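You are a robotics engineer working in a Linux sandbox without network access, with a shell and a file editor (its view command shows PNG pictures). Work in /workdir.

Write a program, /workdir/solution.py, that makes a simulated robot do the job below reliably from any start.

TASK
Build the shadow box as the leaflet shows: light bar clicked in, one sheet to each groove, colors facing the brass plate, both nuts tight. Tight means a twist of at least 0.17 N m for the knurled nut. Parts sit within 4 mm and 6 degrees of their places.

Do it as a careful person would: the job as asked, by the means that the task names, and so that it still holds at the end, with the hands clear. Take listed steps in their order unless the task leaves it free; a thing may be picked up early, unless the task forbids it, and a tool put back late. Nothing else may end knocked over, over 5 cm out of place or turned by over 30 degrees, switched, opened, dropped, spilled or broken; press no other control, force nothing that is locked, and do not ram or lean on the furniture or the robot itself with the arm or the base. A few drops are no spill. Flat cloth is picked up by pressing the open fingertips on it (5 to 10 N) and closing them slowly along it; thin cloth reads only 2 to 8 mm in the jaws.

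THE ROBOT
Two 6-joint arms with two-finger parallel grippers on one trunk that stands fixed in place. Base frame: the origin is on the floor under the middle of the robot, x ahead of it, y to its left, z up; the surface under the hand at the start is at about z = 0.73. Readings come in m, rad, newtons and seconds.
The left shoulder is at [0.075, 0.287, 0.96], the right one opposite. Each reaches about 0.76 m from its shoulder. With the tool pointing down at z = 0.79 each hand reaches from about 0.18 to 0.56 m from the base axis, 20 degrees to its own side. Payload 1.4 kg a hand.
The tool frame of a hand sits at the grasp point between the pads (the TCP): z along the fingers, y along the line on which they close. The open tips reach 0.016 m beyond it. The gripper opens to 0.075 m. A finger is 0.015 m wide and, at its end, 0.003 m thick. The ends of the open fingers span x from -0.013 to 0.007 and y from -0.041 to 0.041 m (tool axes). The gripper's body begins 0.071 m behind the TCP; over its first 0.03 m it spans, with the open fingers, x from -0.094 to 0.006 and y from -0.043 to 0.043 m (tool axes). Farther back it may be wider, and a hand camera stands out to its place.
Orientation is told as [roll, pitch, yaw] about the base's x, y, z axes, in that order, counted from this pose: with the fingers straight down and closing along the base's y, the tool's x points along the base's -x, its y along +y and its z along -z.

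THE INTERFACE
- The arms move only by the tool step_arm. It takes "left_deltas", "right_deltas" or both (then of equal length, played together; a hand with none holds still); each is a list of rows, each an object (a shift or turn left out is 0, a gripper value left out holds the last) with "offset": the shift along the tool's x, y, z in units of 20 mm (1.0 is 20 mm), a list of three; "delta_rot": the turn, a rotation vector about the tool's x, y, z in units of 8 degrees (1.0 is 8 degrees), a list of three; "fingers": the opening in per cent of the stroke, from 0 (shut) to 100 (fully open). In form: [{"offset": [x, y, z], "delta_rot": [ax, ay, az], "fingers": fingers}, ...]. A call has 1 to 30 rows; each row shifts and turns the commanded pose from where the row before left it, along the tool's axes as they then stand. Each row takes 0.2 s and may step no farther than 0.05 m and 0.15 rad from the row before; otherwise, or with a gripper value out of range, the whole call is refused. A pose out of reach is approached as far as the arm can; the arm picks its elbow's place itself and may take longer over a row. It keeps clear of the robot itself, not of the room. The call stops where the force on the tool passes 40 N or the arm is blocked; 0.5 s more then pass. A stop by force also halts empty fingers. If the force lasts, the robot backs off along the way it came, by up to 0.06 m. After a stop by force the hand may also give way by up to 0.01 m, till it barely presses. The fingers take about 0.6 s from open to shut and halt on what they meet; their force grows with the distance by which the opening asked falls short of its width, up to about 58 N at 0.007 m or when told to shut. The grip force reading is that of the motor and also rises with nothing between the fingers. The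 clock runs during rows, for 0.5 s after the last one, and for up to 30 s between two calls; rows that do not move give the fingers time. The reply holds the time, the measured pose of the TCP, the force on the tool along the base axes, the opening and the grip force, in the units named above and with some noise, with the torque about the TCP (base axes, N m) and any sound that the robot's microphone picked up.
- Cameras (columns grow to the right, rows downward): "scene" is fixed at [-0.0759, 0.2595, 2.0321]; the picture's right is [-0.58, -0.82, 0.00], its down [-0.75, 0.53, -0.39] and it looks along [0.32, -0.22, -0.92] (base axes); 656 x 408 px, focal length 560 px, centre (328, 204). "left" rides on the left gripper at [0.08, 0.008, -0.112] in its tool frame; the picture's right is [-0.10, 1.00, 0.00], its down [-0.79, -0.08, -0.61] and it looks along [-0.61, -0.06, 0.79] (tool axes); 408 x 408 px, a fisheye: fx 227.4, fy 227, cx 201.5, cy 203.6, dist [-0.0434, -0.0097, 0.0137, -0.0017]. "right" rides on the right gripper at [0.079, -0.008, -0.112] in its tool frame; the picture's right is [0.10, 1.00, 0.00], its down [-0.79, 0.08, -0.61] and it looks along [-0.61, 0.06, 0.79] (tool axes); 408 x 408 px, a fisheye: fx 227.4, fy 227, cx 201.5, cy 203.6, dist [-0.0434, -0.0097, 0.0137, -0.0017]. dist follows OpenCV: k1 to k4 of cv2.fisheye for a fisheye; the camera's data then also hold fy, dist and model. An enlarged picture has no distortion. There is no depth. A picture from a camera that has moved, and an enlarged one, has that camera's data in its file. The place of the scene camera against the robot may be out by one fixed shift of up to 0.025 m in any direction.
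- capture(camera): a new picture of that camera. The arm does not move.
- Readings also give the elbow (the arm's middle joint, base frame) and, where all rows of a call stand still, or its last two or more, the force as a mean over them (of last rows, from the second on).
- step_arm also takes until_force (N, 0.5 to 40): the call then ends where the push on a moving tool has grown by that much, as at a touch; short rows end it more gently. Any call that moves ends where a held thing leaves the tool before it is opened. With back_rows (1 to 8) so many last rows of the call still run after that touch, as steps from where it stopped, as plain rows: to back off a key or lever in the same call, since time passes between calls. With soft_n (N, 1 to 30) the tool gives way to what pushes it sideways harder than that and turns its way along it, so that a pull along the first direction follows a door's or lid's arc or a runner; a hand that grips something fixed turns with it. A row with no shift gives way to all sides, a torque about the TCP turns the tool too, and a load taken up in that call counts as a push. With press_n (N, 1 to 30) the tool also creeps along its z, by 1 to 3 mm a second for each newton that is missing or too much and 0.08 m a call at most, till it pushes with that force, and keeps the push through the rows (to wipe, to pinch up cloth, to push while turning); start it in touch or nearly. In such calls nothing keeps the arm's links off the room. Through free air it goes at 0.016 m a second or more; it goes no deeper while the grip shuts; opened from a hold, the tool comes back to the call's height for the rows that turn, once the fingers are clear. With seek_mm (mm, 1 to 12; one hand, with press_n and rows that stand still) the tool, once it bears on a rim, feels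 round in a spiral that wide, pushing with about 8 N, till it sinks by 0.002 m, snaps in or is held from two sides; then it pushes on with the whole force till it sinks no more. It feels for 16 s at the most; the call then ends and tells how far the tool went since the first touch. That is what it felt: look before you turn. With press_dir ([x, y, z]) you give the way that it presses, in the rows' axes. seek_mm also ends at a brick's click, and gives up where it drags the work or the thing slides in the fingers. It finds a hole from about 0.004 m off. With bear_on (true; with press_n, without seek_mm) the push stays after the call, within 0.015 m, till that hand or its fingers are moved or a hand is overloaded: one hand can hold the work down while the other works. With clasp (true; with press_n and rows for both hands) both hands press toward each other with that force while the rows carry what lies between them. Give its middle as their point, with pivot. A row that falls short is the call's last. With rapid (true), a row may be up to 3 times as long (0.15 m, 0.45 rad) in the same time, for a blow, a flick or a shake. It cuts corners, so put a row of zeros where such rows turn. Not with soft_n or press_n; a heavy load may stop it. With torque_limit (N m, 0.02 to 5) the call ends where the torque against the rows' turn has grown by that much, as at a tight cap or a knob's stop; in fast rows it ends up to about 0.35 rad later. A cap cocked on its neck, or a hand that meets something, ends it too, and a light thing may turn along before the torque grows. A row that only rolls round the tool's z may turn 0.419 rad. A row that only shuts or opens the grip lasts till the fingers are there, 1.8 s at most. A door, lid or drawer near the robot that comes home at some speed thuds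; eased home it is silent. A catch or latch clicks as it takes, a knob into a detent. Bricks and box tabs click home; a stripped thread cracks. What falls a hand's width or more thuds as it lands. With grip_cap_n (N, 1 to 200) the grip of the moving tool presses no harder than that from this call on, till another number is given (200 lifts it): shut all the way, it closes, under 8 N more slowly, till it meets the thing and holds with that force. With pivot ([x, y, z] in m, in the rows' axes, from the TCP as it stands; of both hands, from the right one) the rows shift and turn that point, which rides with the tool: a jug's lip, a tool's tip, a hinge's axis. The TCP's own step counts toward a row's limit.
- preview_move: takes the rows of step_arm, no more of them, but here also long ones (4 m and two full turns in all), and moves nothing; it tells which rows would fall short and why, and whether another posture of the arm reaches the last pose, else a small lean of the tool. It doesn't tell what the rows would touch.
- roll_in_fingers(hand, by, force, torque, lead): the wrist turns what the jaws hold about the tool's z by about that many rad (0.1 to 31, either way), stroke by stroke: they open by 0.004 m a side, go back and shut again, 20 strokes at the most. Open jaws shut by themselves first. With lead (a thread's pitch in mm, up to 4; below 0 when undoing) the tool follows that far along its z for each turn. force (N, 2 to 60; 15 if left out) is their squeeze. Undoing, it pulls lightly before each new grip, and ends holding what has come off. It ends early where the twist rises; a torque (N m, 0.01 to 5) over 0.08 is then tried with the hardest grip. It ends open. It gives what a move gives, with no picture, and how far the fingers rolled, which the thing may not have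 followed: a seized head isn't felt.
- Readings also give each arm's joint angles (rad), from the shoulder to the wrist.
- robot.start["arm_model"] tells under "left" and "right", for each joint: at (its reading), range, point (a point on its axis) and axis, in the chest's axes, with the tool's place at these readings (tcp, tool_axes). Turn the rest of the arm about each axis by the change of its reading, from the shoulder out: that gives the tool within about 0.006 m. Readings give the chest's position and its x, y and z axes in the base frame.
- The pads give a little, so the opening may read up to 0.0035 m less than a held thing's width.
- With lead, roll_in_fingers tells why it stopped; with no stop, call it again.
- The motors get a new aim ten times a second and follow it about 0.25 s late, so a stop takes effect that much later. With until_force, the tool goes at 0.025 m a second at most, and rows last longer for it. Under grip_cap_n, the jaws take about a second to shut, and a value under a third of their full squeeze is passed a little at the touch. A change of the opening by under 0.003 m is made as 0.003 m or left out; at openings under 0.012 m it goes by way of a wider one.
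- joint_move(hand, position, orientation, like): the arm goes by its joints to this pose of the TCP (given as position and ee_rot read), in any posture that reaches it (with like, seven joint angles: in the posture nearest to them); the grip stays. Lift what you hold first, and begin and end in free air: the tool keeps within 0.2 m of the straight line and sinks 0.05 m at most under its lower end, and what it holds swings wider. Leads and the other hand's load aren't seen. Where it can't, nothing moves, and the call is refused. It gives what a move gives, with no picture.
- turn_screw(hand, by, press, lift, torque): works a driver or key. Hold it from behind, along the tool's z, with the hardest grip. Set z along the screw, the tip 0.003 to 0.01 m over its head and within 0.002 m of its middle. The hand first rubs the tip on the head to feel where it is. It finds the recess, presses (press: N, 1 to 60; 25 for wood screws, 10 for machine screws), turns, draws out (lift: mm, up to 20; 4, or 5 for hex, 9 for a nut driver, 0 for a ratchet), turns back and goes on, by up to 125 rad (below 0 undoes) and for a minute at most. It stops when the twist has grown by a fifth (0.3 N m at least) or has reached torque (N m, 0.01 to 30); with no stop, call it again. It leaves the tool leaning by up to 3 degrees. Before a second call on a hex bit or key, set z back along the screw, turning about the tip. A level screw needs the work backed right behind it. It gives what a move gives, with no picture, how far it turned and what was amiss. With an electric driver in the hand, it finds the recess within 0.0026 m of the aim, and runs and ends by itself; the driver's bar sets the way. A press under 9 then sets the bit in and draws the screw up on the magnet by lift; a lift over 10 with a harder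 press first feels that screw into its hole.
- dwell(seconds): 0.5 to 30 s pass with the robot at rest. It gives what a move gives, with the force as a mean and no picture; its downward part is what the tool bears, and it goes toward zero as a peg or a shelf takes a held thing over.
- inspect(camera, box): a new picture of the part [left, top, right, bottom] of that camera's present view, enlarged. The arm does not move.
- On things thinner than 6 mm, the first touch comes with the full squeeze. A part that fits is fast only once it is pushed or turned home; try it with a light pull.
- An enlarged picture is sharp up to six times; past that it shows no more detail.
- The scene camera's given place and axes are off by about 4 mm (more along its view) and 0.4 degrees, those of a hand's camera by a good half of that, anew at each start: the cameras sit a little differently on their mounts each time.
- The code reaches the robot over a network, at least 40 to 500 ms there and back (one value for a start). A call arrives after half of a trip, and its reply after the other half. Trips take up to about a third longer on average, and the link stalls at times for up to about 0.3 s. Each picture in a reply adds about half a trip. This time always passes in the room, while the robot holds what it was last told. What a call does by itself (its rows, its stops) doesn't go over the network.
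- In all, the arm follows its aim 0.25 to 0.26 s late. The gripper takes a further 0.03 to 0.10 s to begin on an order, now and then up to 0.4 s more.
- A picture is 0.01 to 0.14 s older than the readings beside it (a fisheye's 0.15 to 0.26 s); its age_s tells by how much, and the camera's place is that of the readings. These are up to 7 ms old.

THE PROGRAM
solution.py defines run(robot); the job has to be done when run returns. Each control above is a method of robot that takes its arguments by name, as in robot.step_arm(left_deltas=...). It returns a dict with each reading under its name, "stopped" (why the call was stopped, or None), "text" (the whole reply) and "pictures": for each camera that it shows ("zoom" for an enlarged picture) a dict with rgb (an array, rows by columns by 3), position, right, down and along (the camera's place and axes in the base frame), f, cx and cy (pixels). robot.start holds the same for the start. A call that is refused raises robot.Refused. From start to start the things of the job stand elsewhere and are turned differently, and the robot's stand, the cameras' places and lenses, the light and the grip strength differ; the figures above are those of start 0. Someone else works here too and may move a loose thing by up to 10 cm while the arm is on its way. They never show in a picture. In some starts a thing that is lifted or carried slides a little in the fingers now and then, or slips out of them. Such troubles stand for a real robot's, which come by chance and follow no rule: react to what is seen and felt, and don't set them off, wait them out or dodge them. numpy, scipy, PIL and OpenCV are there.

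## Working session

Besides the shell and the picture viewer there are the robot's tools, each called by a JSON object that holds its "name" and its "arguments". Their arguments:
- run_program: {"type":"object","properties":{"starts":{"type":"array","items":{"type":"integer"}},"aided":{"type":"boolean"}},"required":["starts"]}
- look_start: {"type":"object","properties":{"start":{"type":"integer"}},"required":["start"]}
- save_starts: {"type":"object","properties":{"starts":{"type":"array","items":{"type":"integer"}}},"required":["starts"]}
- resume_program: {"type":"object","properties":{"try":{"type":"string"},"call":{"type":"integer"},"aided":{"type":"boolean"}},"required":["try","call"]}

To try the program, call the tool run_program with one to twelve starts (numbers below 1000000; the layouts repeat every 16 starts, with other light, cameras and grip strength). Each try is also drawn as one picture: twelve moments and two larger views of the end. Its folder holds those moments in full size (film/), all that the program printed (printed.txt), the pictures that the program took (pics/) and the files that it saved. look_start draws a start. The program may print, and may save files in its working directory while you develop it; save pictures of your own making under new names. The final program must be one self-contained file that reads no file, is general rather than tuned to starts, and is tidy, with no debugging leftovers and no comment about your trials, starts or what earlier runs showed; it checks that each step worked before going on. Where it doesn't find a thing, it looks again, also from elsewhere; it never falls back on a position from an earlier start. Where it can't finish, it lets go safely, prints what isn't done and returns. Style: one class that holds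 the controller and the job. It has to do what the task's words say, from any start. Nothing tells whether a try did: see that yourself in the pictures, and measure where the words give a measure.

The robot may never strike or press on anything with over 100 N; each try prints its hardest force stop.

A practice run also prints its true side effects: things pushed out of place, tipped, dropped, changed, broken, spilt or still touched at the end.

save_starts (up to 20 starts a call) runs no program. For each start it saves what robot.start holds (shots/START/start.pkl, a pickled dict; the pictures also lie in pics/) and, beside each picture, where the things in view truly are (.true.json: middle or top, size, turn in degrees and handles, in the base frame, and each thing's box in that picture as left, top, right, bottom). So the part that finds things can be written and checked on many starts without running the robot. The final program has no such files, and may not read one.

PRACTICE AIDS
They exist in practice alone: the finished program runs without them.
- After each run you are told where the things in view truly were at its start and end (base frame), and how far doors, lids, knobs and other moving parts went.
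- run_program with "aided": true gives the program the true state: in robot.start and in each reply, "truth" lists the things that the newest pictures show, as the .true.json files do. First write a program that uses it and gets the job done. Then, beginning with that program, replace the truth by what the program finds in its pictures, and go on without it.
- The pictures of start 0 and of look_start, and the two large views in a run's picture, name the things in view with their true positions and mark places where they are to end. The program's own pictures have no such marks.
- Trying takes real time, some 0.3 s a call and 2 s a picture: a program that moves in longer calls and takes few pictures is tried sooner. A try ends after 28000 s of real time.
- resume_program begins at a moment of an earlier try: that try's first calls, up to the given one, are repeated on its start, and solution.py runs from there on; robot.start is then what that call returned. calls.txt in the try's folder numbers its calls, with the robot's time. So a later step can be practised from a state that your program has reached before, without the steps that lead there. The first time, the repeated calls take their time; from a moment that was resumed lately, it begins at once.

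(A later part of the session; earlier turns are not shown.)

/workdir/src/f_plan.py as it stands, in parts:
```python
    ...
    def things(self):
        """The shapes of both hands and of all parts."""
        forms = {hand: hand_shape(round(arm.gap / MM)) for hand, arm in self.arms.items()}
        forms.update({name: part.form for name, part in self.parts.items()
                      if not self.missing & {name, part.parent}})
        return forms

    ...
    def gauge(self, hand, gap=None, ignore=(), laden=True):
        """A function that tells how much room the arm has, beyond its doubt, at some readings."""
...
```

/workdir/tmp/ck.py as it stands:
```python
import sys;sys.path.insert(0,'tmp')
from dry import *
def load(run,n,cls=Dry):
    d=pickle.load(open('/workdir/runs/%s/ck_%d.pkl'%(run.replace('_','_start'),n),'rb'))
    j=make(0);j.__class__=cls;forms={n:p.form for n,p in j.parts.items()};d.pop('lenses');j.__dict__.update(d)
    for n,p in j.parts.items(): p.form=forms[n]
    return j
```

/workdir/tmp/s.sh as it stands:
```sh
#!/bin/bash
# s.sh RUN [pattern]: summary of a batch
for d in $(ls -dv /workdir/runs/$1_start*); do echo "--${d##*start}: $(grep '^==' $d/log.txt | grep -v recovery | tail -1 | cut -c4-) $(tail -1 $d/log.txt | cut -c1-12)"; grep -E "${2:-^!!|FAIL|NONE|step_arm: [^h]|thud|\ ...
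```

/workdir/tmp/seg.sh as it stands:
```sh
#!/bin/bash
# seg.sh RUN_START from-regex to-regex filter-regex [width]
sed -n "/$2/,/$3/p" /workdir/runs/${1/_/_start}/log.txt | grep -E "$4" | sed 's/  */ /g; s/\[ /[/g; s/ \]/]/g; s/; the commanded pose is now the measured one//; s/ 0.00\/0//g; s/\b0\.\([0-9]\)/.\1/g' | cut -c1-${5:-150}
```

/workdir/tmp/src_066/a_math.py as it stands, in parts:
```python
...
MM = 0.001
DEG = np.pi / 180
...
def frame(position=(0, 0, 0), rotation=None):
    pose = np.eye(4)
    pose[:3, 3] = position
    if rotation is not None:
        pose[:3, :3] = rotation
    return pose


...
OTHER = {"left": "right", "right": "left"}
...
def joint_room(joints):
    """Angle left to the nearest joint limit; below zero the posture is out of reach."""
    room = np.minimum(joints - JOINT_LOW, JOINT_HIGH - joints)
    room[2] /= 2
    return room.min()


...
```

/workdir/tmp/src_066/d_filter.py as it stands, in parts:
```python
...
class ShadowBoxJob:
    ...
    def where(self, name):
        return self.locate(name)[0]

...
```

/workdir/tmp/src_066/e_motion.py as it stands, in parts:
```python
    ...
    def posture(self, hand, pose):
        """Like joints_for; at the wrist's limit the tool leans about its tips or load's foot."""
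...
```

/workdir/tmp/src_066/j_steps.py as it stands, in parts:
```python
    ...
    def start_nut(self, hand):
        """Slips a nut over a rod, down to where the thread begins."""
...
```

{"name": "run_program", "arguments": {"starts": [100,101,102,103,104,105,106,107,108,109,110,111], "aided": true}}

```text
start 100: the program ran to its end; ended at 1984 s after 958 calls; force stops 0; side effects: none; picture: runs/069_start100/film.png
truly, at the start (base frame, m): shadow box plinth middle [0.405, 0.001, 0.813], turned 42.0 degrees; grooved side middle [0.385, 0.195, 0.801], turned -90.0 degrees; grooved side middle [0.535, 0.195, 0.801], turned -90.0 degrees; rabbit paper-cut middle [0.462, 0.328, 0.791], turned -90.0 degrees; cat paper-cut middle [0.586, 0.328, 0.791], turned -90.0 degrees; squirrel paper-cut middle [0.338, 0.328, 0.791], turned -90.0 degrees; fir paper-cut middle [0.524, 0.328, 0.791], turned -90.0 degrees; moon paper-cut middle [0.399, 0.328, 0.791], turned -90.0 degrees; front pane middle [0.536, -0.3, 0.791], turned -90.0 degrees; back board middle [0.586, -0.3, 0.791], turned -90.0 degrees; shadow box lid middle [0.377, -0.3, 0.753], turned -90.0 degrees; light bar middle [0.484, -0.3, 0.744], turned -90.0 degrees; knurled nut middle [0.499, -0.186, 0.742], turned -105.0 degrees; knurled nut middle [0.484, -0.401, 0.742], turned 90.0 degrees; woodwork tray middle [0.46, -0.3, 0.742], turned -90.0 degrees; paper-cut tray middle [0.46, 0.29, 0.742], turned -90.0 degrees
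truly, at the end (base frame, m): shadow box plinth middle [0.33, -0.001, 0.813], turned -92.0 degrees; grooved side middle [0.334, 0.077, 0.805], turned -92.0 degrees; grooved side middle [0.327, -0.078, 0.805], turned 88.0 degrees; rabbit paper-cut middle [0.303, 0.0, 0.813], turned -92.0 degrees; cat paper-cut middle [0.317, 0.0, 0.813], turned -92.0 degrees; squirrel paper-cut middle [0.33, 0.0, 0.813], turned -92.0 degrees; front pane middle [0.289, 0.002, 0.813], turned -92.0 degrees; shadow box lid middle [0.33, -0.001, 0.889], turned -92.0 degrees; knurled nut middle [0.335, 0.098, 0.89], turned 130.0 degrees; knurled nut middle [0.326, -0.099, 0.89], turned 66.0 degrees; paper-cut tray middle [0.454, 0.288, 0.742], turned -91.0 degrees; woodwork tray middle [0.454, -0.3, 0.742], turned -89.0 degrees
Setback: the right arm has stopped: stopped in row 7 (right hand): the held thing left the tool; the commanded pose is now the measured one.
Setback: something is in the left arm's way.
Setback: something is in the left arm's way.
Setback: something is in the left arm's way.
The shadow box is built.

start 101: the program ran to its end; ended at 1554 s after 812 calls; force stops 0; side effects: none; picture: runs/069_start101/film.png
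truly, at the start (base frame, m): shadow box plinth middle [0.32, -0.131, 0.813], turned -32.0 degrees; grooved side middle [0.285, 0.095, 0.801], turned -90.0 degrees; grooved side middle [0.435, 0.095, 0.801], turned -90.0 degrees; rabbit paper-cut middle [0.362, 0.228, 0.791], turned -90.0 degrees; cat paper-cut middle [0.486, 0.228, 0.791], turned -90.0 degrees; squirrel paper-cut middle [0.238, 0.228, 0.791], turned -90.0 degrees; fir paper-cut middle [0.424, 0.228, 0.791], turned -90.0 degrees; moon paper-cut middle [0.299, 0.228, 0.791], turned -90.0 degrees; front pane middle [0.436, -0.4, 0.791], turned -90.0 degrees; back board middle [0.486, -0.4, 0.791], turned -90.0 degrees; shadow box lid middle [0.277, -0.4, 0.753], turned -90.0 degrees; light bar middle [0.384, -0.4, 0.744], turned -90.0 degrees; knurled nut middle [0.384, -0.299, 0.742], turned 90.0 degrees; knurled nut middle [0.375, -0.514, 0.742], turned 14.0 degrees; woodwork tray middle [0.36, -0.4, 0.742], turned -90.0 degrees; paper-cut tray middle [0.36, 0.19, 0.742], turned -90.0 degrees
truly, at the end (base frame, m): shadow box plinth middle [0.279, -0.083, 0.813], turned -90.0 degrees; grooved side middle [0.279, -0.005, 0.805], turned -90.0 degrees; grooved side middle [0.279, -0.161, 0.805], turned 90.0 degrees; rabbit paper-cut middle [0.251, -0.084, 0.813], turned -90.0 degrees; front pane middle [0.237, -0.081, 0.813], turned -90.0 degrees; shadow box lid middle [0.279, -0.083, 0.889], turned -90.0 degrees; knurled nut middle [0.279, -0.182, 0.89], turned 37.0 degrees; knurled nut middle [0.279, 0.016, 0.89], turned -115.0 degrees; woodwork tray middle [0.36, -0.4, 0.742], turned -90.0 degrees; paper-cut tray middle [0.36, 0.19, 0.742], turned -90.0 degrees
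Setback: the left nut is not where it was.
The shadow box is built.

start 102: the program ran to its end; ended at 1588 s after 870 calls; force stops 0; side effects: none; picture: runs/069_start102/film.png
truly, at the start (base frame, m): shadow box plinth middle [0.401, 0.011, 0.813], turned -28.0 degrees; grooved side middle [0.335, 0.195, 0.801], turned -90.0 degrees; grooved side middle [0.485, 0.195, 0.801], turned -90.0 degrees; rabbit paper-cut middle [0.412, 0.328, 0.791], turned -90.0 degrees; cat paper-cut middle [0.536, 0.328, 0.791], turned -90.0 degrees; squirrel paper-cut middle [0.288, 0.328, 0.791], turned -90.0 degrees; fir paper-cut middle [0.474, 0.328, 0.791], turned -90.0 degrees; moon paper-cut middle [0.349, 0.328, 0.791], turned -90.0 degrees; front pane middle [0.487, -0.3, 0.791], turned -89.0 degrees; back board middle [0.537, -0.299, 0.791], turned -89.0 degrees; shadow box lid middle [0.325, -0.304, 0.753], turned -89.0 degrees; light bar middle [0.432, -0.301, 0.744], turned -89.0 degrees; knurled nut middle [0.469, -0.193, 0.742], turned -141.0 degrees; knurled nut middle [0.434, -0.402, 0.742], turned 91.0 degrees; paper-cut tray middle [0.41, 0.29, 0.742], turned -90.0 degrees; woodwork tray middle [0.408, -0.302, 0.742], turned -89.0 degrees
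truly, at the end (base frame, m): shadow box plinth middle [0.299, -0.006, 0.813], turned -89.0 degrees; grooved side middle [0.298, 0.072, 0.805], turned -89.0 degrees; grooved side middle [0.3, -0.084, 0.805], turned 91.0 degrees; rabbit paper-cut middle [0.272, -0.008, 0.813], turned -89.0 degrees; cat paper-cut middle [0.285, -0.006, 0.813], turned -89.0 degrees; squirrel paper-cut middle [0.3, -0.006, 0.813], turned -89.0 degrees; fir paper-cut middle [0.313, -0.006, 0.813], turned -89.0 degrees; moon paper-cut middle [0.327, -0.007, 0.813], turned -89.0 degrees; front pane middle [0.258, -0.006, 0.813], turned -89.0 degrees; shadow box lid middle [0.299, -0.006, 0.889], turned -89.0 degrees; knurled nut middle [0.3, -0.105, 0.89], turned 154.0 degrees; knurled nut middle [0.298, 0.093, 0.89], turned 58.0 degrees; woodwork tray middle [0.408, -0.302, 0.742], turned -89.0 degrees; paper-cut tray middle [0.41, 0.29, 0.742], turned -90.0 degrees
Setback: the left arm has stopped: stopped in row 5 (left hand): the held thing left the tool; the commanded pose is now the measured one.
The shadow box is built.

start 103: the program ran to its end; ended at 1764 s after 833 calls; force stops 0; side effects: none; picture: runs/069_start103/film.png
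truly, at the start (base frame, m): shadow box plinth middle [0.451, -0.071, 0.813], turned 87.0 degrees; grooved side middle [0.331, 0.113, 0.801], turned -86.0 degrees; grooved side middle [0.481, 0.123, 0.801], turned -86.0 degrees; rabbit paper-cut middle [0.399, 0.251, 0.791], turned -86.0 degrees; cat paper-cut middle [0.523, 0.259, 0.791], turned -86.0 degrees; squirrel paper-cut middle [0.275, 0.242, 0.791], turned -86.0 degrees; fir paper-cut middle [0.461, 0.255, 0.791], turned -86.0 degrees; moon paper-cut middle [0.336, 0.246, 0.791], turned -86.0 degrees; front pane middle [0.489, -0.4, 0.791], turned -90.0 degrees; back board middle [0.539, -0.4, 0.791], turned -90.0 degrees; shadow box lid middle [0.327, -0.4, 0.753], turned -90.0 degrees; light bar middle [0.434, -0.4, 0.744], turned -90.0 degrees; knurled nut middle [0.529, -0.293, 0.742], turned 24.0 degrees; knurled nut middle [0.464, -0.299, 0.742], turned 4.0 degrees; paper-cut tray middle [0.399, 0.213, 0.742], turned -86.0 degrees; woodwork tray middle [0.41, -0.4, 0.742], turned -90.0 degrees
truly, at the end (base frame, m): shadow box plinth middle [0.288, -0.071, 0.813], turned -89.0 degrees; grooved side middle [0.287, 0.008, 0.805], turned -89.0 degrees; grooved side middle [0.289, -0.149, 0.805], turned 91.0 degrees; rabbit paper-cut middle [0.26, -0.072, 0.813], turned -89.0 degrees; cat paper-cut middle [0.274, -0.073, 0.813], turned -89.0 degrees; squirrel paper-cut middle [0.287, -0.071, 0.813], turned -89.0 degrees; fir paper-cut middle [0.302, -0.071, 0.813], turned -89.0 degrees; moon paper-cut middle [0.316, -0.071, 0.813], turned -89.0 degrees; front pane middle [0.246, -0.07, 0.813], turned -89.0 degrees; shadow box lid middle [0.287, -0.07, 0.889], turned -89.0 degrees; knurled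 nut middle [0.286, 0.028, 0.89], turned -85.0 degrees; knurled nut middle [0.289, -0.17, 0.89], turned -45.0 degrees; woodwork tray middle [0.41, -0.4, 0.742], turned -90.0 degrees; paper-cut tray middle [0.399, 0.213, 0.742], turned -86.0 degrees
The shadow box is built.

start 104: the program ran to its end; ended at 1592 s after 822 calls; force stops 0; side effects: none; picture: runs/069_start104/film.png
truly, at the start (base frame, m): shadow box plinth middle [0.328, -0.025, 0.813], turned 76.0 degrees; grooved side middle [0.28, 0.162, 0.801], turned -89.0 degrees; grooved side middle [0.43, 0.164, 0.801], turned -89.0 degrees; rabbit paper-cut middle [0.355, 0.296, 0.791], turned -89.0 degrees; cat paper-cut middle [0.479, 0.298, 0.791], turned -89.0 degrees; squirrel paper-cut middle [0.226, 0.294, 0.791], turned -89.0 degrees; fir paper-cut middle [0.417, 0.297, 0.791], turned -89.0 degrees; moon paper-cut middle [0.292, 0.295, 0.791], turned -89.0 degrees; front pane middle [0.439, -0.35, 0.791], turned -90.0 degrees; back board middle [0.489, -0.35, 0.791], turned -90.0 degrees; shadow box lid middle [0.277, -0.35, 0.753], turned -90.0 degrees; light bar middle [0.384, -0.35, 0.744], turned -90.0 degrees; knurled nut middle [0.384, -0.249, 0.742], turned 90.0 degrees; knurled nut middle [0.455, -0.456, 0.742], turned 55.0 degrees; woodwork tray middle [0.36, -0.35, 0.742], turned -90.0 degrees; paper-cut tray middle [0.353, 0.258, 0.742], turned -89.0 degrees
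truly, at the end (base frame, m): shadow box plinth middle [0.301, -0.026, 0.813], turned -91.0 degrees; grooved side middle [0.302, 0.052, 0.805], turned -91.0 degrees; grooved side middle [0.299, -0.104, 0.805], turned 89.0 degrees; rabbit paper-cut middle [0.272, -0.024, 0.813], turned -91.0 degrees; cat paper-cut middle [0.287, -0.025, 0.813], turned -91.0 degrees; squirrel paper-cut middle [0.301, -0.026, 0.813], turned -91.0 degrees; fir paper-cut middle [0.315, -0.026, 0.813], turned -91.0 degrees; moon paper-cut middle [0.329, -0.026, 0.813], turned -91.0 degrees; front pane middle [0.259, -0.023, 0.813], turned -91.0 degrees; shadow box lid middle [0.301, -0.026, 0.889], turned -91.0 degrees; knurled nut middle [0.303, 0.073, 0.89], turned 1.0 degrees; woodwork tray middle [0.36, -0.35, 0.742], turned -90.0 degrees; paper-cut tray middle [0.353, 0.258, 0.742], turned -89.0 degrees
The shadow box is built.

start 105: the program ran to its end; ended at 1678 s after 876 calls; force stops 0; side effects: none; picture: runs/069_start105/film.png
truly, at the start (base frame, m): shadow box plinth middle [0.303, 0.01, 0.813], turned -6.0 degrees; grooved side middle [0.235, 0.195, 0.801], turned -90.0 degrees; grooved side middle [0.385, 0.195, 0.801], turned -90.0 degrees; rabbit paper-cut middle [0.312, 0.328, 0.791], turned -90.0 degrees; cat paper-cut middle [0.436, 0.328, 0.791], turned -90.0 degrees; squirrel paper-cut middle [0.188, 0.328, 0.791], turned -90.0 degrees; fir paper-cut middle [0.374, 0.328, 0.791], turned -90.0 degrees; moon paper-cut middle [0.249, 0.328, 0.791], turned -90.0 degrees; front pane middle [0.385, -0.288, 0.791], turned -90.0 degrees; back board middle [0.435, -0.289, 0.791], turned -90.0 degrees; shadow box lid middle [0.222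, -0.287, 0.753], turned -90.0 degrees; light bar middle [0.315, -0.265, 0.739], turned 87.0 degrees; knurled nut middle [0.431, -0.402, 0.742], turned -17.0 degrees; knurled nut middle [0.328, -0.389, 0.742], turned 90.0 degrees; woodwork tray middle [0.305, -0.288, 0.742], turned -90.0 degrees; paper-cut tray middle [0.31, 0.29, 0.742], turned -90.0 degrees
truly, at the end (base frame, m): shadow box plinth middle [0.282, 0.001, 0.813], turned -89.0 degrees; grooved side middle [0.28, 0.079, 0.805], turned -89.0 degrees; grooved side middle [0.283, -0.077, 0.805], turned 91.0 degrees; rabbit paper-cut middle [0.253, 0.0, 0.813], turned -89.0 degrees; cat paper-cut middle [0.268, 0.0, 0.813], turned -89.0 degrees; squirrel paper-cut middle [0.281, 0.002, 0.813], turned -89.0 degrees; fir paper-cut middle [0.296, 0.002, 0.813], turned -89.0 degrees; moon paper-cut middle [0.31, 0.002, 0.813], turned -89.0 degrees; front pane middle [0.239, 0.001, 0.813], turned -89.0 degrees; shadow box lid middle [0.282, 0.001, 0.889], turned -89.0 degrees; knurled nut middle [0.28, 0.1, 0.89], turned 32.0 degrees; knurled nut middle [0.284, -0.097, 0.89], turned -4.0 degrees; woodwork tray middle [0.305, -0.287, 0.742], turned -90.0 degrees; paper-cut tray middle [0.331, 0.289, 0.742], turned -89.0 degrees
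The shadow box is built.

start 106: the program ran to its end; ended at 1995 s after 925 calls; force stops 0; side effects: none; picture: runs/069_start106/film.png
truly, at the start (base frame, m): shadow box plinth middle [0.48, -0.045, 0.813], turned 77.0 degrees; grooved side middle [0.385, 0.145, 0.801], turned -90.0 degrees; grooved side middle [0.535, 0.145, 0.801], turned -90.0 degrees; rabbit paper-cut middle [0.462, 0.278, 0.791], turned -90.0 degrees; cat paper-cut middle [0.586, 0.278, 0.791], turned -90.0 degrees; squirrel paper-cut middle [0.338, 0.278, 0.791], turned -90.0 degrees; fir paper-cut middle [0.524, 0.278, 0.791], turned -90.0 degrees; moon paper-cut middle [0.399, 0.278, 0.791], turned -90.0 degrees; front pane middle [0.539, -0.35, 0.791], turned -90.0 degrees; back board middle [0.589, -0.35, 0.791], turned -90.0 degrees; shadow box lid middle [0.377, -0.35, 0.753], turned -90.0 degrees; light bar middle [0.484, -0.35, 0.744], turned -90.0 degrees; knurled nut middle [0.559, -0.242, 0.742], turned -30.0 degrees; knurled nut middle [0.484, -0.451, 0.742], turned 90.0 degrees; woodwork tray middle [0.46, -0.35, 0.742], turned -90.0 degrees; paper-cut tray middle [0.46, 0.24, 0.742], turned -90.0 degrees
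truly, at the end (base frame, m): shadow box plinth middle [0.333, -0.036, 0.813], turned -89.0 degrees; grooved side middle [0.335, -0.114, 0.805], turned 91.0 degrees; rabbit paper-cut middle [0.305, -0.037, 0.813], turned -89.0 degrees; cat paper-cut middle [0.319, -0.035, 0.813], turned -89.0 degrees; squirrel paper-cut middle [0.333, -0.036, 0.813], turned -89.0 degrees; fir paper-cut middle [0.347, -0.035, 0.813], turned -89.0 degrees; moon paper-cut middle [0.361, -0.037, 0.813], turned -89.0 degrees; front pane middle [0.291, -0.036, 0.813], turned -89.0 degrees; shadow box lid middle [0.333, -0.036, 0.889], turned -89.0 degrees; knurled nut middle [0.331, 0.063, 0.89], turned -142.0 degrees; knurled nut middle [0.335, -0.135, 0.89], turned 24.0 degrees; woodwork tray middle [0.439, -0.353, 0.742], turned -90.0 degrees; paper-cut tray middle [0.458, 0.238, 0.742], turned -90.0 degrees
The shadow box is built.

start 107: the program ran to its end; ended at 1723 s after 909 calls; force stops 0; side effects: none; picture: runs/069_start107/film.png
truly, at the start (base frame, m): shadow box plinth middle [0.46, 0.08, 0.813], turned -168.0 degrees; grooved side middle [0.381, 0.257, 0.801], turned -90.0 degrees; grooved side middle [0.531, 0.258, 0.801], turned -90.0 degrees; rabbit paper-cut middle [0.457, 0.39, 0.791], turned -90.0 degrees; cat paper-cut middle [0.581, 0.391, 0.791], turned -90.0 degrees; squirrel paper-cut middle [0.333, 0.39, 0.791], turned -90.0 degrees; fir paper-cut middle [0.519, 0.391, 0.791], turned -90.0 degrees; moon paper-cut middle [0.395, 0.39, 0.791], turned -90.0 degrees; front pane middle [0.539, -0.25, 0.791], turned -90.0 degrees; back board middle [0.589, -0.25, 0.791], turned -90.0 degrees; shadow box lid middle [0.377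, -0.25, 0.753], turned -90.0 degrees; light bar middle [0.484, -0.25, 0.744], turned -90.0 degrees; knurled nut middle [0.467, -0.145, 0.742], turned 157.0 degrees; knurled nut middle [0.513, -0.355, 0.742], turned 90.0 degrees; woodwork tray middle [0.46, -0.25, 0.742], turned -90.0 degrees; paper-cut tray middle [0.455, 0.352, 0.742], turned -90.0 degrees
truly, at the end (base frame, m): shadow box plinth middle [0.332, 0.029, 0.813], turned -87.0 degrees; grooved side middle [0.328, 0.107, 0.805], turned -87.0 degrees; grooved side middle [0.337, -0.049, 0.805], turned 93.0 degrees; rabbit paper-cut middle [0.305, 0.027, 0.813], turned -87.0 degrees; cat paper-cut middle [0.319, 0.028, 0.813], turned -87.0 degrees; squirrel paper-cut middle [0.333, 0.03, 0.813], turned -87.0 degrees; fir paper-cut middle [0.347, 0.028, 0.813], turned -86.0 degrees; moon paper-cut middle [0.361, 0.03, 0.813], turned -87.0 degrees; front pane middle [0.291, 0.025, 0.813], turned -87.0 degrees; back board middle [0.374, 0.032, 0.813], turned -87.0 degrees; shadow box lid middle [0.332, 0.029, 0.889], turned -87.0 degrees; light bar middle [0.367, 0.031, 0.762], turned -87.0 degrees; knurled nut middle [0.326, 0.128, 0.89], turned 125.0 degrees; knurled nut middle [0.338, -0.07, 0.89], turned 33.0 degrees; paper-cut tray middle [0.45, 0.349, 0.742], turned -91.0 degrees; woodwork tray middle [0.457, -0.247, 0.742], turned -89.0 degrees
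The shadow box is built.

start 108: the program ran to its end; ended at 1618 s after 853 calls; force stops 0; side effects: none; picture: runs/069_start108/film.png
truly, at the start (base frame, m): shadow box plinth middle [0.488, -0.068, 0.813], turned 166.0 degrees; grooved side middle [0.435, 0.145, 0.801], turned -90.0 degrees; grooved side middle [0.585, 0.145, 0.801], turned -90.0 degrees; rabbit paper-cut middle [0.512, 0.278, 0.791], turned -90.0 degrees; cat paper-cut middle [0.636, 0.278, 0.791], turned -90.0 degrees; squirrel paper-cut middle [0.388, 0.278, 0.791], turned -90.0 degrees; fir paper-cut middle [0.574, 0.278, 0.791], turned -90.0 degrees; moon paper-cut middle [0.449, 0.278, 0.791], turned -90.0 degrees; front pane middle [0.589, -0.35, 0.791], turned -90.0 degrees; back board middle [0.639, -0.35, 0.791], turned -90.0 degrees; shadow box lid middle [0.427, -0.35, 0.753], turned -90.0 degrees; light bar middle [0.534, -0.35, 0.744], turned -90.0 degrees; knurled nut middle [0.534, -0.249, 0.742], turned 90.0 degrees; knurled nut middle [0.608, -0.455, 0.742], turned 126.0 degrees; woodwork tray middle [0.51, -0.35, 0.742], turned -90.0 degrees; paper-cut tray middle [0.51, 0.24, 0.742], turned -90.0 degrees
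truly, at the end (base frame, m): shadow box plinth middle [0.379, -0.032, 0.813], turned -90.0 degrees; grooved side middle [0.379, 0.047, 0.805], turned -90.0 degrees; grooved side middle [0.379, -0.109, 0.805], turned 90.0 degrees; rabbit paper-cut middle [0.351, -0.032, 0.813], turned -90.0 degrees; cat paper-cut middle [0.365, -0.032, 0.813], turned -90.0 degrees; squirrel paper-cut middle [0.379, -0.033, 0.813], turned -90.0 degrees; fir paper-cut middle [0.393, -0.032, 0.813], turned -90.0 degrees; moon paper-cut middle [0.407, -0.03, 0.813], turned -90.0 degrees; front pane middle [0.337, -0.031, 0.813], turned -90.0 degrees; back board middle [0.421, -0.031, 0.813], turned -90.0 degrees; shadow box lid middle [0.379, -0.031, 0.889], turned -90.0 degrees; knurled nut middle [0.379, -0.131, 0.89], turned 91.0 degrees; knurled nut middle [0.379, 0.067, 0.89], turned -63.0 degrees; woodwork tray middle [0.506, -0.348, 0.742], turned -89.0 degrees
The shadow box is built.

start 109: the program ran to its end; ended at 1594 s after 794 calls; force stops 0; side effects: none; picture: runs/069_start109/film.png
truly, at the start (base frame, m): shadow box plinth middle [0.424, -0.09, 0.813], turned -104.0 degrees; grooved side middle [0.335, 0.095, 0.801], turned -90.0 degrees; grooved side middle [0.485, 0.095, 0.801], turned -90.0 degrees; rabbit paper-cut middle [0.412, 0.228, 0.791], turned -90.0 degrees; cat paper-cut middle [0.536, 0.228, 0.791], turned -90.0 degrees; squirrel paper-cut middle [0.288, 0.228, 0.791], turned -90.0 degrees; fir paper-cut middle [0.474, 0.228, 0.791], turned -90.0 degrees; moon paper-cut middle [0.349, 0.228, 0.791], turned -90.0 degrees; front pane middle [0.489, -0.4, 0.791], turned -90.0 degrees; back board middle [0.539,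 -0.4, 0.791], turned -90.0 degrees; shadow box lid middle [0.327, -0.4, 0.753], turned -90.0 degrees; light bar middle [0.434, -0.4, 0.744], turned -90.0 degrees; knurled nut middle [0.43, -0.289, 0.742], turned 80.0 degrees; knurled nut middle [0.456, -0.489, 0.742], turned 117.0 degrees; paper-cut tray middle [0.41, 0.19, 0.742], turned -90.0 degrees; woodwork tray middle [0.41, -0.4, 0.742], turned -90.0 degrees
truly, at the end (base frame, m): shadow box plinth middle [0.291, -0.081, 0.813], turned -89.0 degrees; grooved side middle [0.293, -0.159, 0.805], turned 92.0 degrees; rabbit paper-cut middle [0.263, -0.082, 0.813], turned -88.0 degrees; cat paper-cut middle [0.277, -0.082, 0.813], turned -88.0 degrees; squirrel paper-cut middle [0.291, -0.08, 0.813], turned -88.0 degrees; fir paper-cut middle [0.304, -0.082, 0.813], turned -88.0 degrees; moon paper-cut middle [0.319, -0.079, 0.813], turned -88.0 degrees; front pane middle [0.249, -0.08, 0.813], turned -88.0 degrees; shadow box lid middle [0.291, -0.082, 0.889], turned -88.0 degrees; knurled nut middle [0.293, -0.18, 0.89], turned -17.0 degrees; knurled nut middle [0.288, 0.018, 0.89], turned 41.0 degrees; woodwork tray middle [0.41, -0.4, 0.742], turned -90.0 degrees; paper-cut tray middle [0.41, 0.19, 0.742], turned -90.0 degrees
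The shadow box is built.

start 110: the program ran to its end; ended at 1476 s after 764 calls; force stops 0; side effects: none; picture: runs/069_start110/film.png
truly, at the start (base frame, m): shadow box plinth middle [0.379, -0.006, 0.813], turned 175.0 degrees; grooved side middle [0.284, 0.189, 0.801], turned -89.0 degrees; grooved side middle [0.434, 0.192, 0.801], turned -89.0 degrees; rabbit paper-cut middle [0.359, 0.323, 0.791], turned -89.0 degrees; cat paper-cut middle [0.483, 0.326, 0.791], turned -89.0 degrees; squirrel paper-cut middle [0.235, 0.319, 0.791], turned -89.0 degrees; fir paper-cut middle [0.421, 0.324, 0.791], turned -89.0 degrees; moon paper-cut middle [0.296, 0.322, 0.791], turned -89.0 degrees; front pane middle [0.433, -0.289, 0.791], turned -90.0 degrees; back board middle [0.483, -0.289, 0.791], turned -90.0 degrees; shadow box lid middle [0.271, -0.289, 0.753], turned -90.0 degrees; light bar middle [0.378, -0.289, 0.744], turned -90.0 degrees; knurled nut middle [0.43, -0.178, 0.742], turned 145.0 degrees; knurled nut middle [0.378, -0.39, 0.742], turned 90.0 degrees; woodwork tray middle [0.354, -0.289, 0.742], turned -90.0 degrees; paper-cut tray middle [0.357, 0.285, 0.742], turned -89.0 degrees
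truly, at the end (base frame, m): shadow box plinth middle [0.295, 0.0, 0.813], turned -90.0 degrees; grooved side middle [0.295, 0.078, 0.805], turned -90.0 degrees; grooved side middle [0.294, -0.078, 0.805], turned 90.0 degrees; rabbit paper-cut middle [0.267, 0.002, 0.813], turned -90.0 degrees; cat paper-cut middle [0.281, 0.001, 0.813], turned -90.0 degrees; squirrel paper-cut middle [0.295, 0.0, 0.813], turned -90.0 degrees; fir paper-cut middle [0.309, 0.0, 0.813], turned -90.0 degrees; moon paper-cut middle [0.322, 0.001, 0.813], turned -90.0 degrees; front pane middle [0.253, 0.001, 0.813], turned -90.0 degrees; shadow box lid middle [0.295, 0.0, 0.889], turned -90.0 degrees; knurled nut middle [0.296, 0.099, 0.89], turned 75.0 degrees; knurled nut middle [0.294, -0.099, 0.89], turned 43.0 degrees; paper-cut tray middle [0.357, 0.285, 0.742], turned -89.0 degrees; woodwork tray middle [0.354, -0.289, 0.742], turned -90.0 degrees
The shadow box is built.

start 111: the program ran to its end; ended at 2150 s after 960 calls; force stops 0; side effects: none; picture: runs/069_start111/film.png
truly, at the start (base frame, m): shadow box plinth middle [0.366, -0.026, 0.813], turned -83.0 degrees; grooved side middle [0.285, 0.195, 0.801], turned -90.0 degrees; grooved side middle [0.435, 0.195, 0.801], turned -90.0 degrees; rabbit paper-cut middle [0.362, 0.328, 0.791], turned -90.0 degrees; cat paper-cut middle [0.486, 0.328, 0.791], turned -90.0 degrees; squirrel paper-cut middle [0.238, 0.328, 0.791], turned -90.0 degrees; fir paper-cut middle [0.424, 0.328, 0.791], turned -90.0 degrees; moon paper-cut middle [0.299, 0.328, 0.791], turned -90.0 degrees; front pane middle [0.434, -0.296, 0.791], turned -89.0 degrees; back board middle [0.484, -0.295, 0.791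], turned -89.0 degrees; shadow box lid middle [0.271, -0.298, 0.753], turned -89.0 degrees; light bar middle [0.378, -0.297, 0.744], turned -89.0 degrees; knurled nut middle [0.395, -0.194, 0.742], turned 5.0 degrees; knurled nut middle [0.38, -0.398, 0.742], turned 91.0 degrees; woodwork tray middle [0.354, -0.297, 0.742], turned -89.0 degrees; paper-cut tray middle [0.36, 0.29, 0.742], turned -90.0 degrees
truly, at the end (base frame, m): shadow box plinth middle [0.277, 0.002, 0.813], turned -92.0 degrees; grooved side middle [0.279, 0.08, 0.805], turned -92.0 degrees; grooved side middle [0.275, -0.077, 0.805], turned 88.0 degrees; front pane middle [0.235, 0.003, 0.813], turned -92.0 degrees; shadow box lid middle [0.277, 0.001, 0.889], turned -92.0 degrees; knurled nut middle [0.28, 0.1, 0.89], turned -71.0 degrees; knurled nut middle [0.275, -0.097, 0.89], turned 8.0 degrees; paper-cut tray middle [0.365, 0.287, 0.742], turned -89.0 degrees; woodwork tray middle [0.354, -0.297, 0.742], turned -89.0 degrees
Setback: the left arm has stopped: stopped in row 10 (left hand): the held thing left the tool; the commanded pose is now the measured one.
Setback: the fingers have missed the cat.
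Setback: the right arm has stopped: stopped in row 7 (right hand): the held thing left the tool; the commanded pose is now the measured one.
The shadow box is built.
```

```bash
cd /workdir; N=8 W=170 tmp/s.sh 069 '^!!|FAIL|NONE|thud|leant|blocked|body'; tmp/seg.sh 069_100 'before recovery' '^== [cs]' 'truth|!!|move|pick|see|thud|watch|front' 150 | head -60
```

```text
--100: put the trays back: checkpoint 958 t=1983 cpu=183 end t=1983
 #429 step_arm: right hand out of reach, approached as far as the arm can: row 21 (row 21: the arm would meet the robot's body; short by 0.004 m and 0.017 rad)
 #461 step_arm: left hand out of reach, approached as far as the arm can: row 21 (row 21: the arm would meet the robot's body; short by 0.007 m and 0.035 rad)
!! right nut: the right arm has stopped: stopped in row 7 (right hand): the held thing left the tool @start_nut>take_to>take>rise>glide>play>play
!! right nut: something is in the left arm's way @start_nut>take_to>take>set_right>pass_on>take_hold>travel
--101: put the trays back: checkpoint 812 t=1554 cpu=144 end t=1554
 #306 step_arm: right hand out of reach, approached as far as the arm can: row 21 (row 21: the arm would meet the robot's body; short by 0.004 m and 0.035 rad)
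 see[166] right q0.09/0.14 n157 s0.9 FAIL left nut [0. -0. 0.] [0. 0. -0.] 
!! left nut: the left nut is not where it was @start_nut>take_to>take>take_hold
--102: put the trays back: checkpoint 870 t=1588 cpu=145 end t=1588
!! left side: the left arm has stopped: stopped in row 5 (left hand): the held thing left the tool @fit_side>take_to>take>rise>glide>play>play
--103: put the trays back: checkpoint 833 t=1764 cpu=146 end t=1764
--104: put the trays back: checkpoint 822 t=1591 cpu=123 end t=1591
--105: put the trays back: checkpoint 876 t=1678 cpu=161 end t=1678
 #348 step_arm: right hand out of reach, approached as far as the arm can: row 22 (row 22: the arm would meet the robot's body; short by 0.005 m and 0.017 rad)
--106: put the trays back: checkpoint 925 t=1995 cpu=159 end t=1995
 pick[47] right left nut NONE 0.09 0.21 0.00 0.00 0.00 0.00 0.00 0.00 0.00 0.00 0.00 0.00 ev -3
 pick[59] right left nut NONE 0.07 0.00 0.00 0.00 0.00 0.00 0.00 0.00 ev -40
 pick[73] right left nut NONE 0.00 0.00 0.00 0.00 0.00 0.18 0.00 0.09 0.00 0.00 0.00 0.00 0.00 0.00 0.00 0.00 ev -2
 see[173] left q0.39/0.46 n676 s1.7 FAIL squirrel [0. 0. -0.] [-0. -0. -0.]; plinth [-0. 0. 0.] [-0. -0. 0.] 0.46/75 0.77/139 0.76/314 0.65/148
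--107: put the trays back: checkpoint 909 t=1722 cpu=154 end t=1722
 pick[23] left paper tray NONE 0.18 0.51 0.44 0.26 0.29 0.37 0.39 0.23 0.34 0.26 0.22 ev 196
 pick[71] right left nut NONE 0.07 0.00 0.23 0.00 0.00 0.00 0.00 0.00 0.00 0.00 0.00 0.00 ev -3
--108: put the trays back: checkpoint 853 t=1618 cpu=133 end t=1618
--109: put the trays back: checkpoint 794 t=1594 cpu=147 end t=1594
 see[69] right q0.47/0.48 n616 s1.5 FAIL right side [0. 0. -0.] [0. -0. 0.]; plinth [-0. 0. -0.] [0. -0. -0.] 0.48/302 0.57/314
--110: put the trays back: checkpoint 764 t=1476 cpu=121 end t=1476
--111: put the trays back: checkpoint 960 t=2149 cpu=190 end t=2149
 pick[38] right lid NONE 0.35 0.47 0.36 0.28 0.06 0.05 0.37 0.09 0.24 0.28 0.49 ev 20
 #384 step_arm: heard: thud | stopped in row 10 (left hand): the held thing left the tool
!! cat: the left arm has stopped: stopped in row 10 (left hand): the held thing left the tool @fit_sheet>bring>bring>travel>swing>play>play
!! cat: the fingers have missed the cat @fit_sheet>take>set_right>take_up>take_hold
 #539 step_arm: left hand out of reach, approached as far as the arm can: row 19 (row 19: the arm would meet the robot's body; short by 0.005 m and 0.035 rad)
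!! right nut: the right arm has stopped: stopped in row 7 (right hand): the held thing left the tool @start_nut>take_to>take>rise>glide>play>play
 move#518 left rows 1 at [211 441 1022] lag [.1 .1 .1 .2 -.1 .1] F [2. 0. 1.7] Tz -.02 gap 74.6
 move#519 right rows 1 at [440 -399 792] lag [0. -.5 .1 0. -0. -.1] F [.8 .1 .6] Tz -.01 gap .0
 move#520 right rows 6 at [440 -399 811] lag [.2 -.1 -.6 0. .2 -0.] F [-.1 .6 -1.2] Tz -.01 gap .0
 move#521 right rows 9 at [440 -429 959] lag [.6 1.4 -.9 .4 -0. -.1] F [.9 -.2 -.9] Tz -.03 gap .0
 pick[159] right right nut at [430. -403. 752.] -91 .10 .22 .63 .05 .00 ev 26
 move#529 right rows 22 at [210 -441 1020] lag [-.2 -1.2 .4 -.2 .2 .1] F [.8 -.2 .2] Tz -.01 gap .0
 move#531 right rows 17 at [366 -395 838] lag [1.1 -1.7 .4 -.1 -.4 -.4] F [.4 -.8 .9] Tz -.05 gap 74.8
 watch right True -1
 front[162] right nut -93.0 46/.72 31/.59
 move#533 right rows 17 at [210 -439 1020] lag [-.3 .7 .3 -.1 -.2 0.] F [.8 1.4 -1.2] Tz -.01 gap 74.8
 move#535 right rows 20 at [424 -397 798] lag [-.3 -1. -.4 .3 .3 .2] F [-1.9 .4 .8] Tz .04 gap 38.7
 see[163] right q0.79 n162 s1.0 right nut [-1.1 .8 -1.] [.82 .4 .4] 
 move#537 right rows 7 at [424 -394 786] lag [-.4 1.7 .2 -.1 -.1 -0.] F [-.6 -1. 1.8] Tz .02 gap 38.7
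 see[164] right q0.77 n163 s1.1 right nut [-.6 .1 .2] [.28 .23 -.03] 
 move#539 right rows 8 at [424 -395 764] lag [.1 .6 .1 -.2 -.4 -.1] F [.4 .6 1.4] Tz .01 gap 38.7
 move#541 right rows 1 at [423 -394 762] lag [.2 .3 -0. -0. 0. .1] F [-.6 -.1 -.1] Tz .01 gap 13.4
 truth#542 knurled nut [393 -400 845 88 90]
 move#542 right rows 13 at [423 -393 861] lag [-.1 .5 -1.1 -0. .2 .1] F [.1 .3 -1.1] Tz .02 gap 13.4
 truth#543 knurled nut [355 -1 1015 169 94]
 move#543 right rows 22 at [382 -14 1021] lag [-.4 -0. -2.4 -.6 0. -.3] F [2.3 0. -.9] Tz .02 gap 13.4
!! right nut: something is in the left arm's way @start_nut>take_to>take>set_right>pass_on>take_hold>travel
 ?? model off: cat [-25. -4. 1.] paper tray [-21. -3. 0.] left side [-24. -3. 1.] right side [-26. -4. 1.] rabbit [-24. -3. 1.] right nut [-31. -3. -1
 move#546 left rows 1 at [210 441 1022] lag [0. 0. 0. 0. 0. 0.] F [.7 .4 .6] Tz .01 gap 34.5
 move#547 right rows 1 at [383 -14 1022] lag [.4 -0. .1 .1 -.1 -0.] F [-.3 .9 -.8] Tz -.01 gap 13.4
 truth#548 knurled nut [224 -426 997 137 97]
 truth#549 knurled nut [188 -441 1005 140 91]
 move#549 right rows 33 at [212 -438 1020] lag [1.7 1.8 .4 0. -.1 -.2] F [.2 -.1 -1.2] Tz -.03 gap 13.4
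 truth#550 knurled nut [354 -2 1018 61 81]
 move#550 right rows 29 at [384 -13 1027] lag [.1 .1 1.3 .3 -.4 .3] F [-1.4 -1. .3] Tz -.02 gap 13.4
!! right nut: something is in the left arm's way @start_nut>take_to>take>set_right>pass_on>take_hold>travel
 ?? model off: cat [-25. -4. 1.] paper tray [-21. -3. 0.] left side [-24. -3. 1.] right side [-26. -4. 1.] rabbit [-24. -3. 1.] right nut [-33. -3. -1
 move#553 left rows 1 at [210 441 1022] lag [0. 0. 0. 0. 0. 0.] F [.6 1. .5] Tz -.04 gap 34.5
 move#554 right rows 1 at [384 -13 1027] lag [.1 -.2 -.2 -.1 -.1 .1] F [1.2 -.1 .3] Tz .01 gap 13.4
 move#555 right rows 29 at [209 -439 1020] lag [-1.1 .5 .4 .1 .3 -0.] F [1.1 -1. .9] Tz -.02 gap 13.4
 truth#556 knurled nut [354 0 1014 94 87]
 move#556 right rows 28 at [383 -12 1026] lag [.2 -0. -2. -.2 -0. -.1] F [1.7 -.2 -1.] Tz .00 gap 13.2
!! right nut: something is in the left arm's way @start_nut>take_to>take>set_right>pass_on>take_hold>travel
 ?? model off: cat [-25. -4. 1.] paper tray [-21. -3. 0.] left side [-24. -3. 1.] right side [-26. -4. 1.] rabbit [-24. -3. 1.] right nut [-33. -2. -1
 move#559 left rows 1 at [210 441 1022] lag [0. 0. 0. 0. 0. 0.] F [-.3 .1 .1] Tz .00 gap 34.5
 move#560 right rows 1 at [384 -13 1025] lag [.3 -.7 -.2 -.1 .1 -.1] F [-1.3 1.2 -.4] Tz .01 gap 13.2
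 truth#561 knurled nut [186 -442 1002 139 87]
 move#561 right rows 28 at [210 -438 1021] lag [.1 1.7 .9 .2 .2 .1] F [.7 -.3 -.5] Tz -.05 gap 13.2
 move#562 right rows 29 at [383 -13 1029] lag [1. -1. .1 -.2 -.4 .1] F [-1.8 -.6 -.6] Tz .03 gap 13.2
 move#565 left rows 48 at [296 -6 1029] lag [2.6 .9 -1.8 .2 -0. .2] F [.8 -.4 .3] Tz .00 gap 34.5
 see[165] left q0.64/.66/.70/.71/.64 n137 s0.6 right nut [2. -6.9 5.] [-1.51 -1.08 1.21] 
 move#567 left rows 9 at [309 0 1023] lag [-1.3 -.2 -1.2 -.1 .2 .3] F [-1.1 .3 1.2] Tz .04 gap 34.5
 see[166] left q0.75 n138 s1.2 right nut [.2 .4 -3.8] [-.43 1.28 -.15] 
 move#569 left rows 9 at [344 5 1020] lag [1.1 .7 .3 .1 -.2 .1] F [-1.4 .8 .3] Tz -.01 gap 34.5
 see[167] left q0.76 n158 s0.6 right nut [-.3 .2 -.4] [-.12 .07 -.35] 
 move#571 left rows 8 at [365 8 1019] lag [-.2 0. 1.3 -.2 -0. .1] F [-.6 1.1 -.7] Tz .02 gap 34.5
 move#573 left rows 1 at [366 9 1020] lag [-0. .3 .1 -0. 0. .1] F [.8 -.6 .1] Tz -.03 gap 21.6
 move#575 right rows 8 at [391 -45 1050] lag [-.9 .4 1.1 .4 -.1 -0.] F [-2.7 1.2 -.3] Tz -.04 gap 27.3
 truth#576 knurled nut [357 0 1086 78 81]
 move#576 left rows 10 at [367 9 1087] lag [.7 .2 -3.1 .6 .3 0.] F [-.7 -.3 -1.7] Tz .00 gap 21.3
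 truth#577 knurled nut [328 429 1012 106 22]
 truth#578 knurled nut [195 443 1004 143 15]
 move#578 left rows 39 at [211 441 1021] lag [.6 1.2 .6 .4 -.2 .1] F [1.5 .1 -.5] Tz -.01 gap 21.1
 move#579 right rows 27 at [209 -440 1021] lag [-.7 -.3 1.4 -.1 0. -.2] F [1.2 -.4 .3] Tz -.05 gap 27.3
 truth#580 knurled nut [298 -37 923 39 1]
 move#580 left rows 21 at [317 -28 938] lag [-.3 -.6 .4 -.3 .2 -.2] F [-.5 1.8 -1.] Tz .03 gap 21.1
```

```bash
cd /workdir; grep '^== before' runs/069_start100/log.txt; cat > tmp/t20.py <<'E'
import sys;sys.path.insert(0,'/workdir/tmp')
from ck import *
class E(Dry):
    def take_hold(self,hand,name,grasp,gap,way=Z,start=.035):
        self.arms[hand].gap=gap
        pose=frame(start*self.where(name)[:3,:3]@way)@self.where(name)@grasp
        q=self.posture(hand,pose);o=OTHER[hand]
        names=list(self.things())
        print('all %.0f'%(self.gauge(hand)(q)/MM),'no giver hand %.0f'%(self.gauge(hand,ignore=[o])(q)/MM),'no things %.0f'%(self.gauge(hand,ignore=names)(q)/MM),'only giver %.0f'%(self.gauge(hand,ignore=[n for n in names if n!=o])(q)/MM),'room %.0f'%(joint_room(q)/DEG))
        raise KeyError
for k in range(8):
    j=load(sys.argv[1],int(sys.argv[2]),E);j.stage='x';j.out=[];j.rng=np.random.default_rng(k)
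    t=time.time()
    try: j.start_nut('right')
    except KeyError: pass
E
python3 tmp/t20.py 069_100 $(grep '^== before' runs/069_start100/log.txt | sed -n 2p | sed 's/.*checkpoint \([0-9]*\).*/\1/')
```

```text
== before recovery (): checkpoint 517 t=990 cpu=103
== before recovery (): checkpoint 545 t=1052 cpu=117
== before recovery (): checkpoint 552 t=1079 cpu=125
== before recovery (): checkpoint 558 t=1104 cpu=134
all 22 no giver hand 30 no things 30 only giver 22 room 3
all -20 no giver hand -20 no things -20 only giver -20 room 18
all -23 no giver hand -23 no things -23 only giver -23 room 25
all -22 no giver hand -22 no things -22 only giver -22 room 20
all -17 no giver hand -17 no things -17 only giver -17 room 22
all -25 no giver hand -25 no things -25 only giver -25 room 20
all -24 no giver hand -24 no things -24 only giver -24 room 18
all -24 no giver hand -24 no things -24 only giver -24 room 11
```

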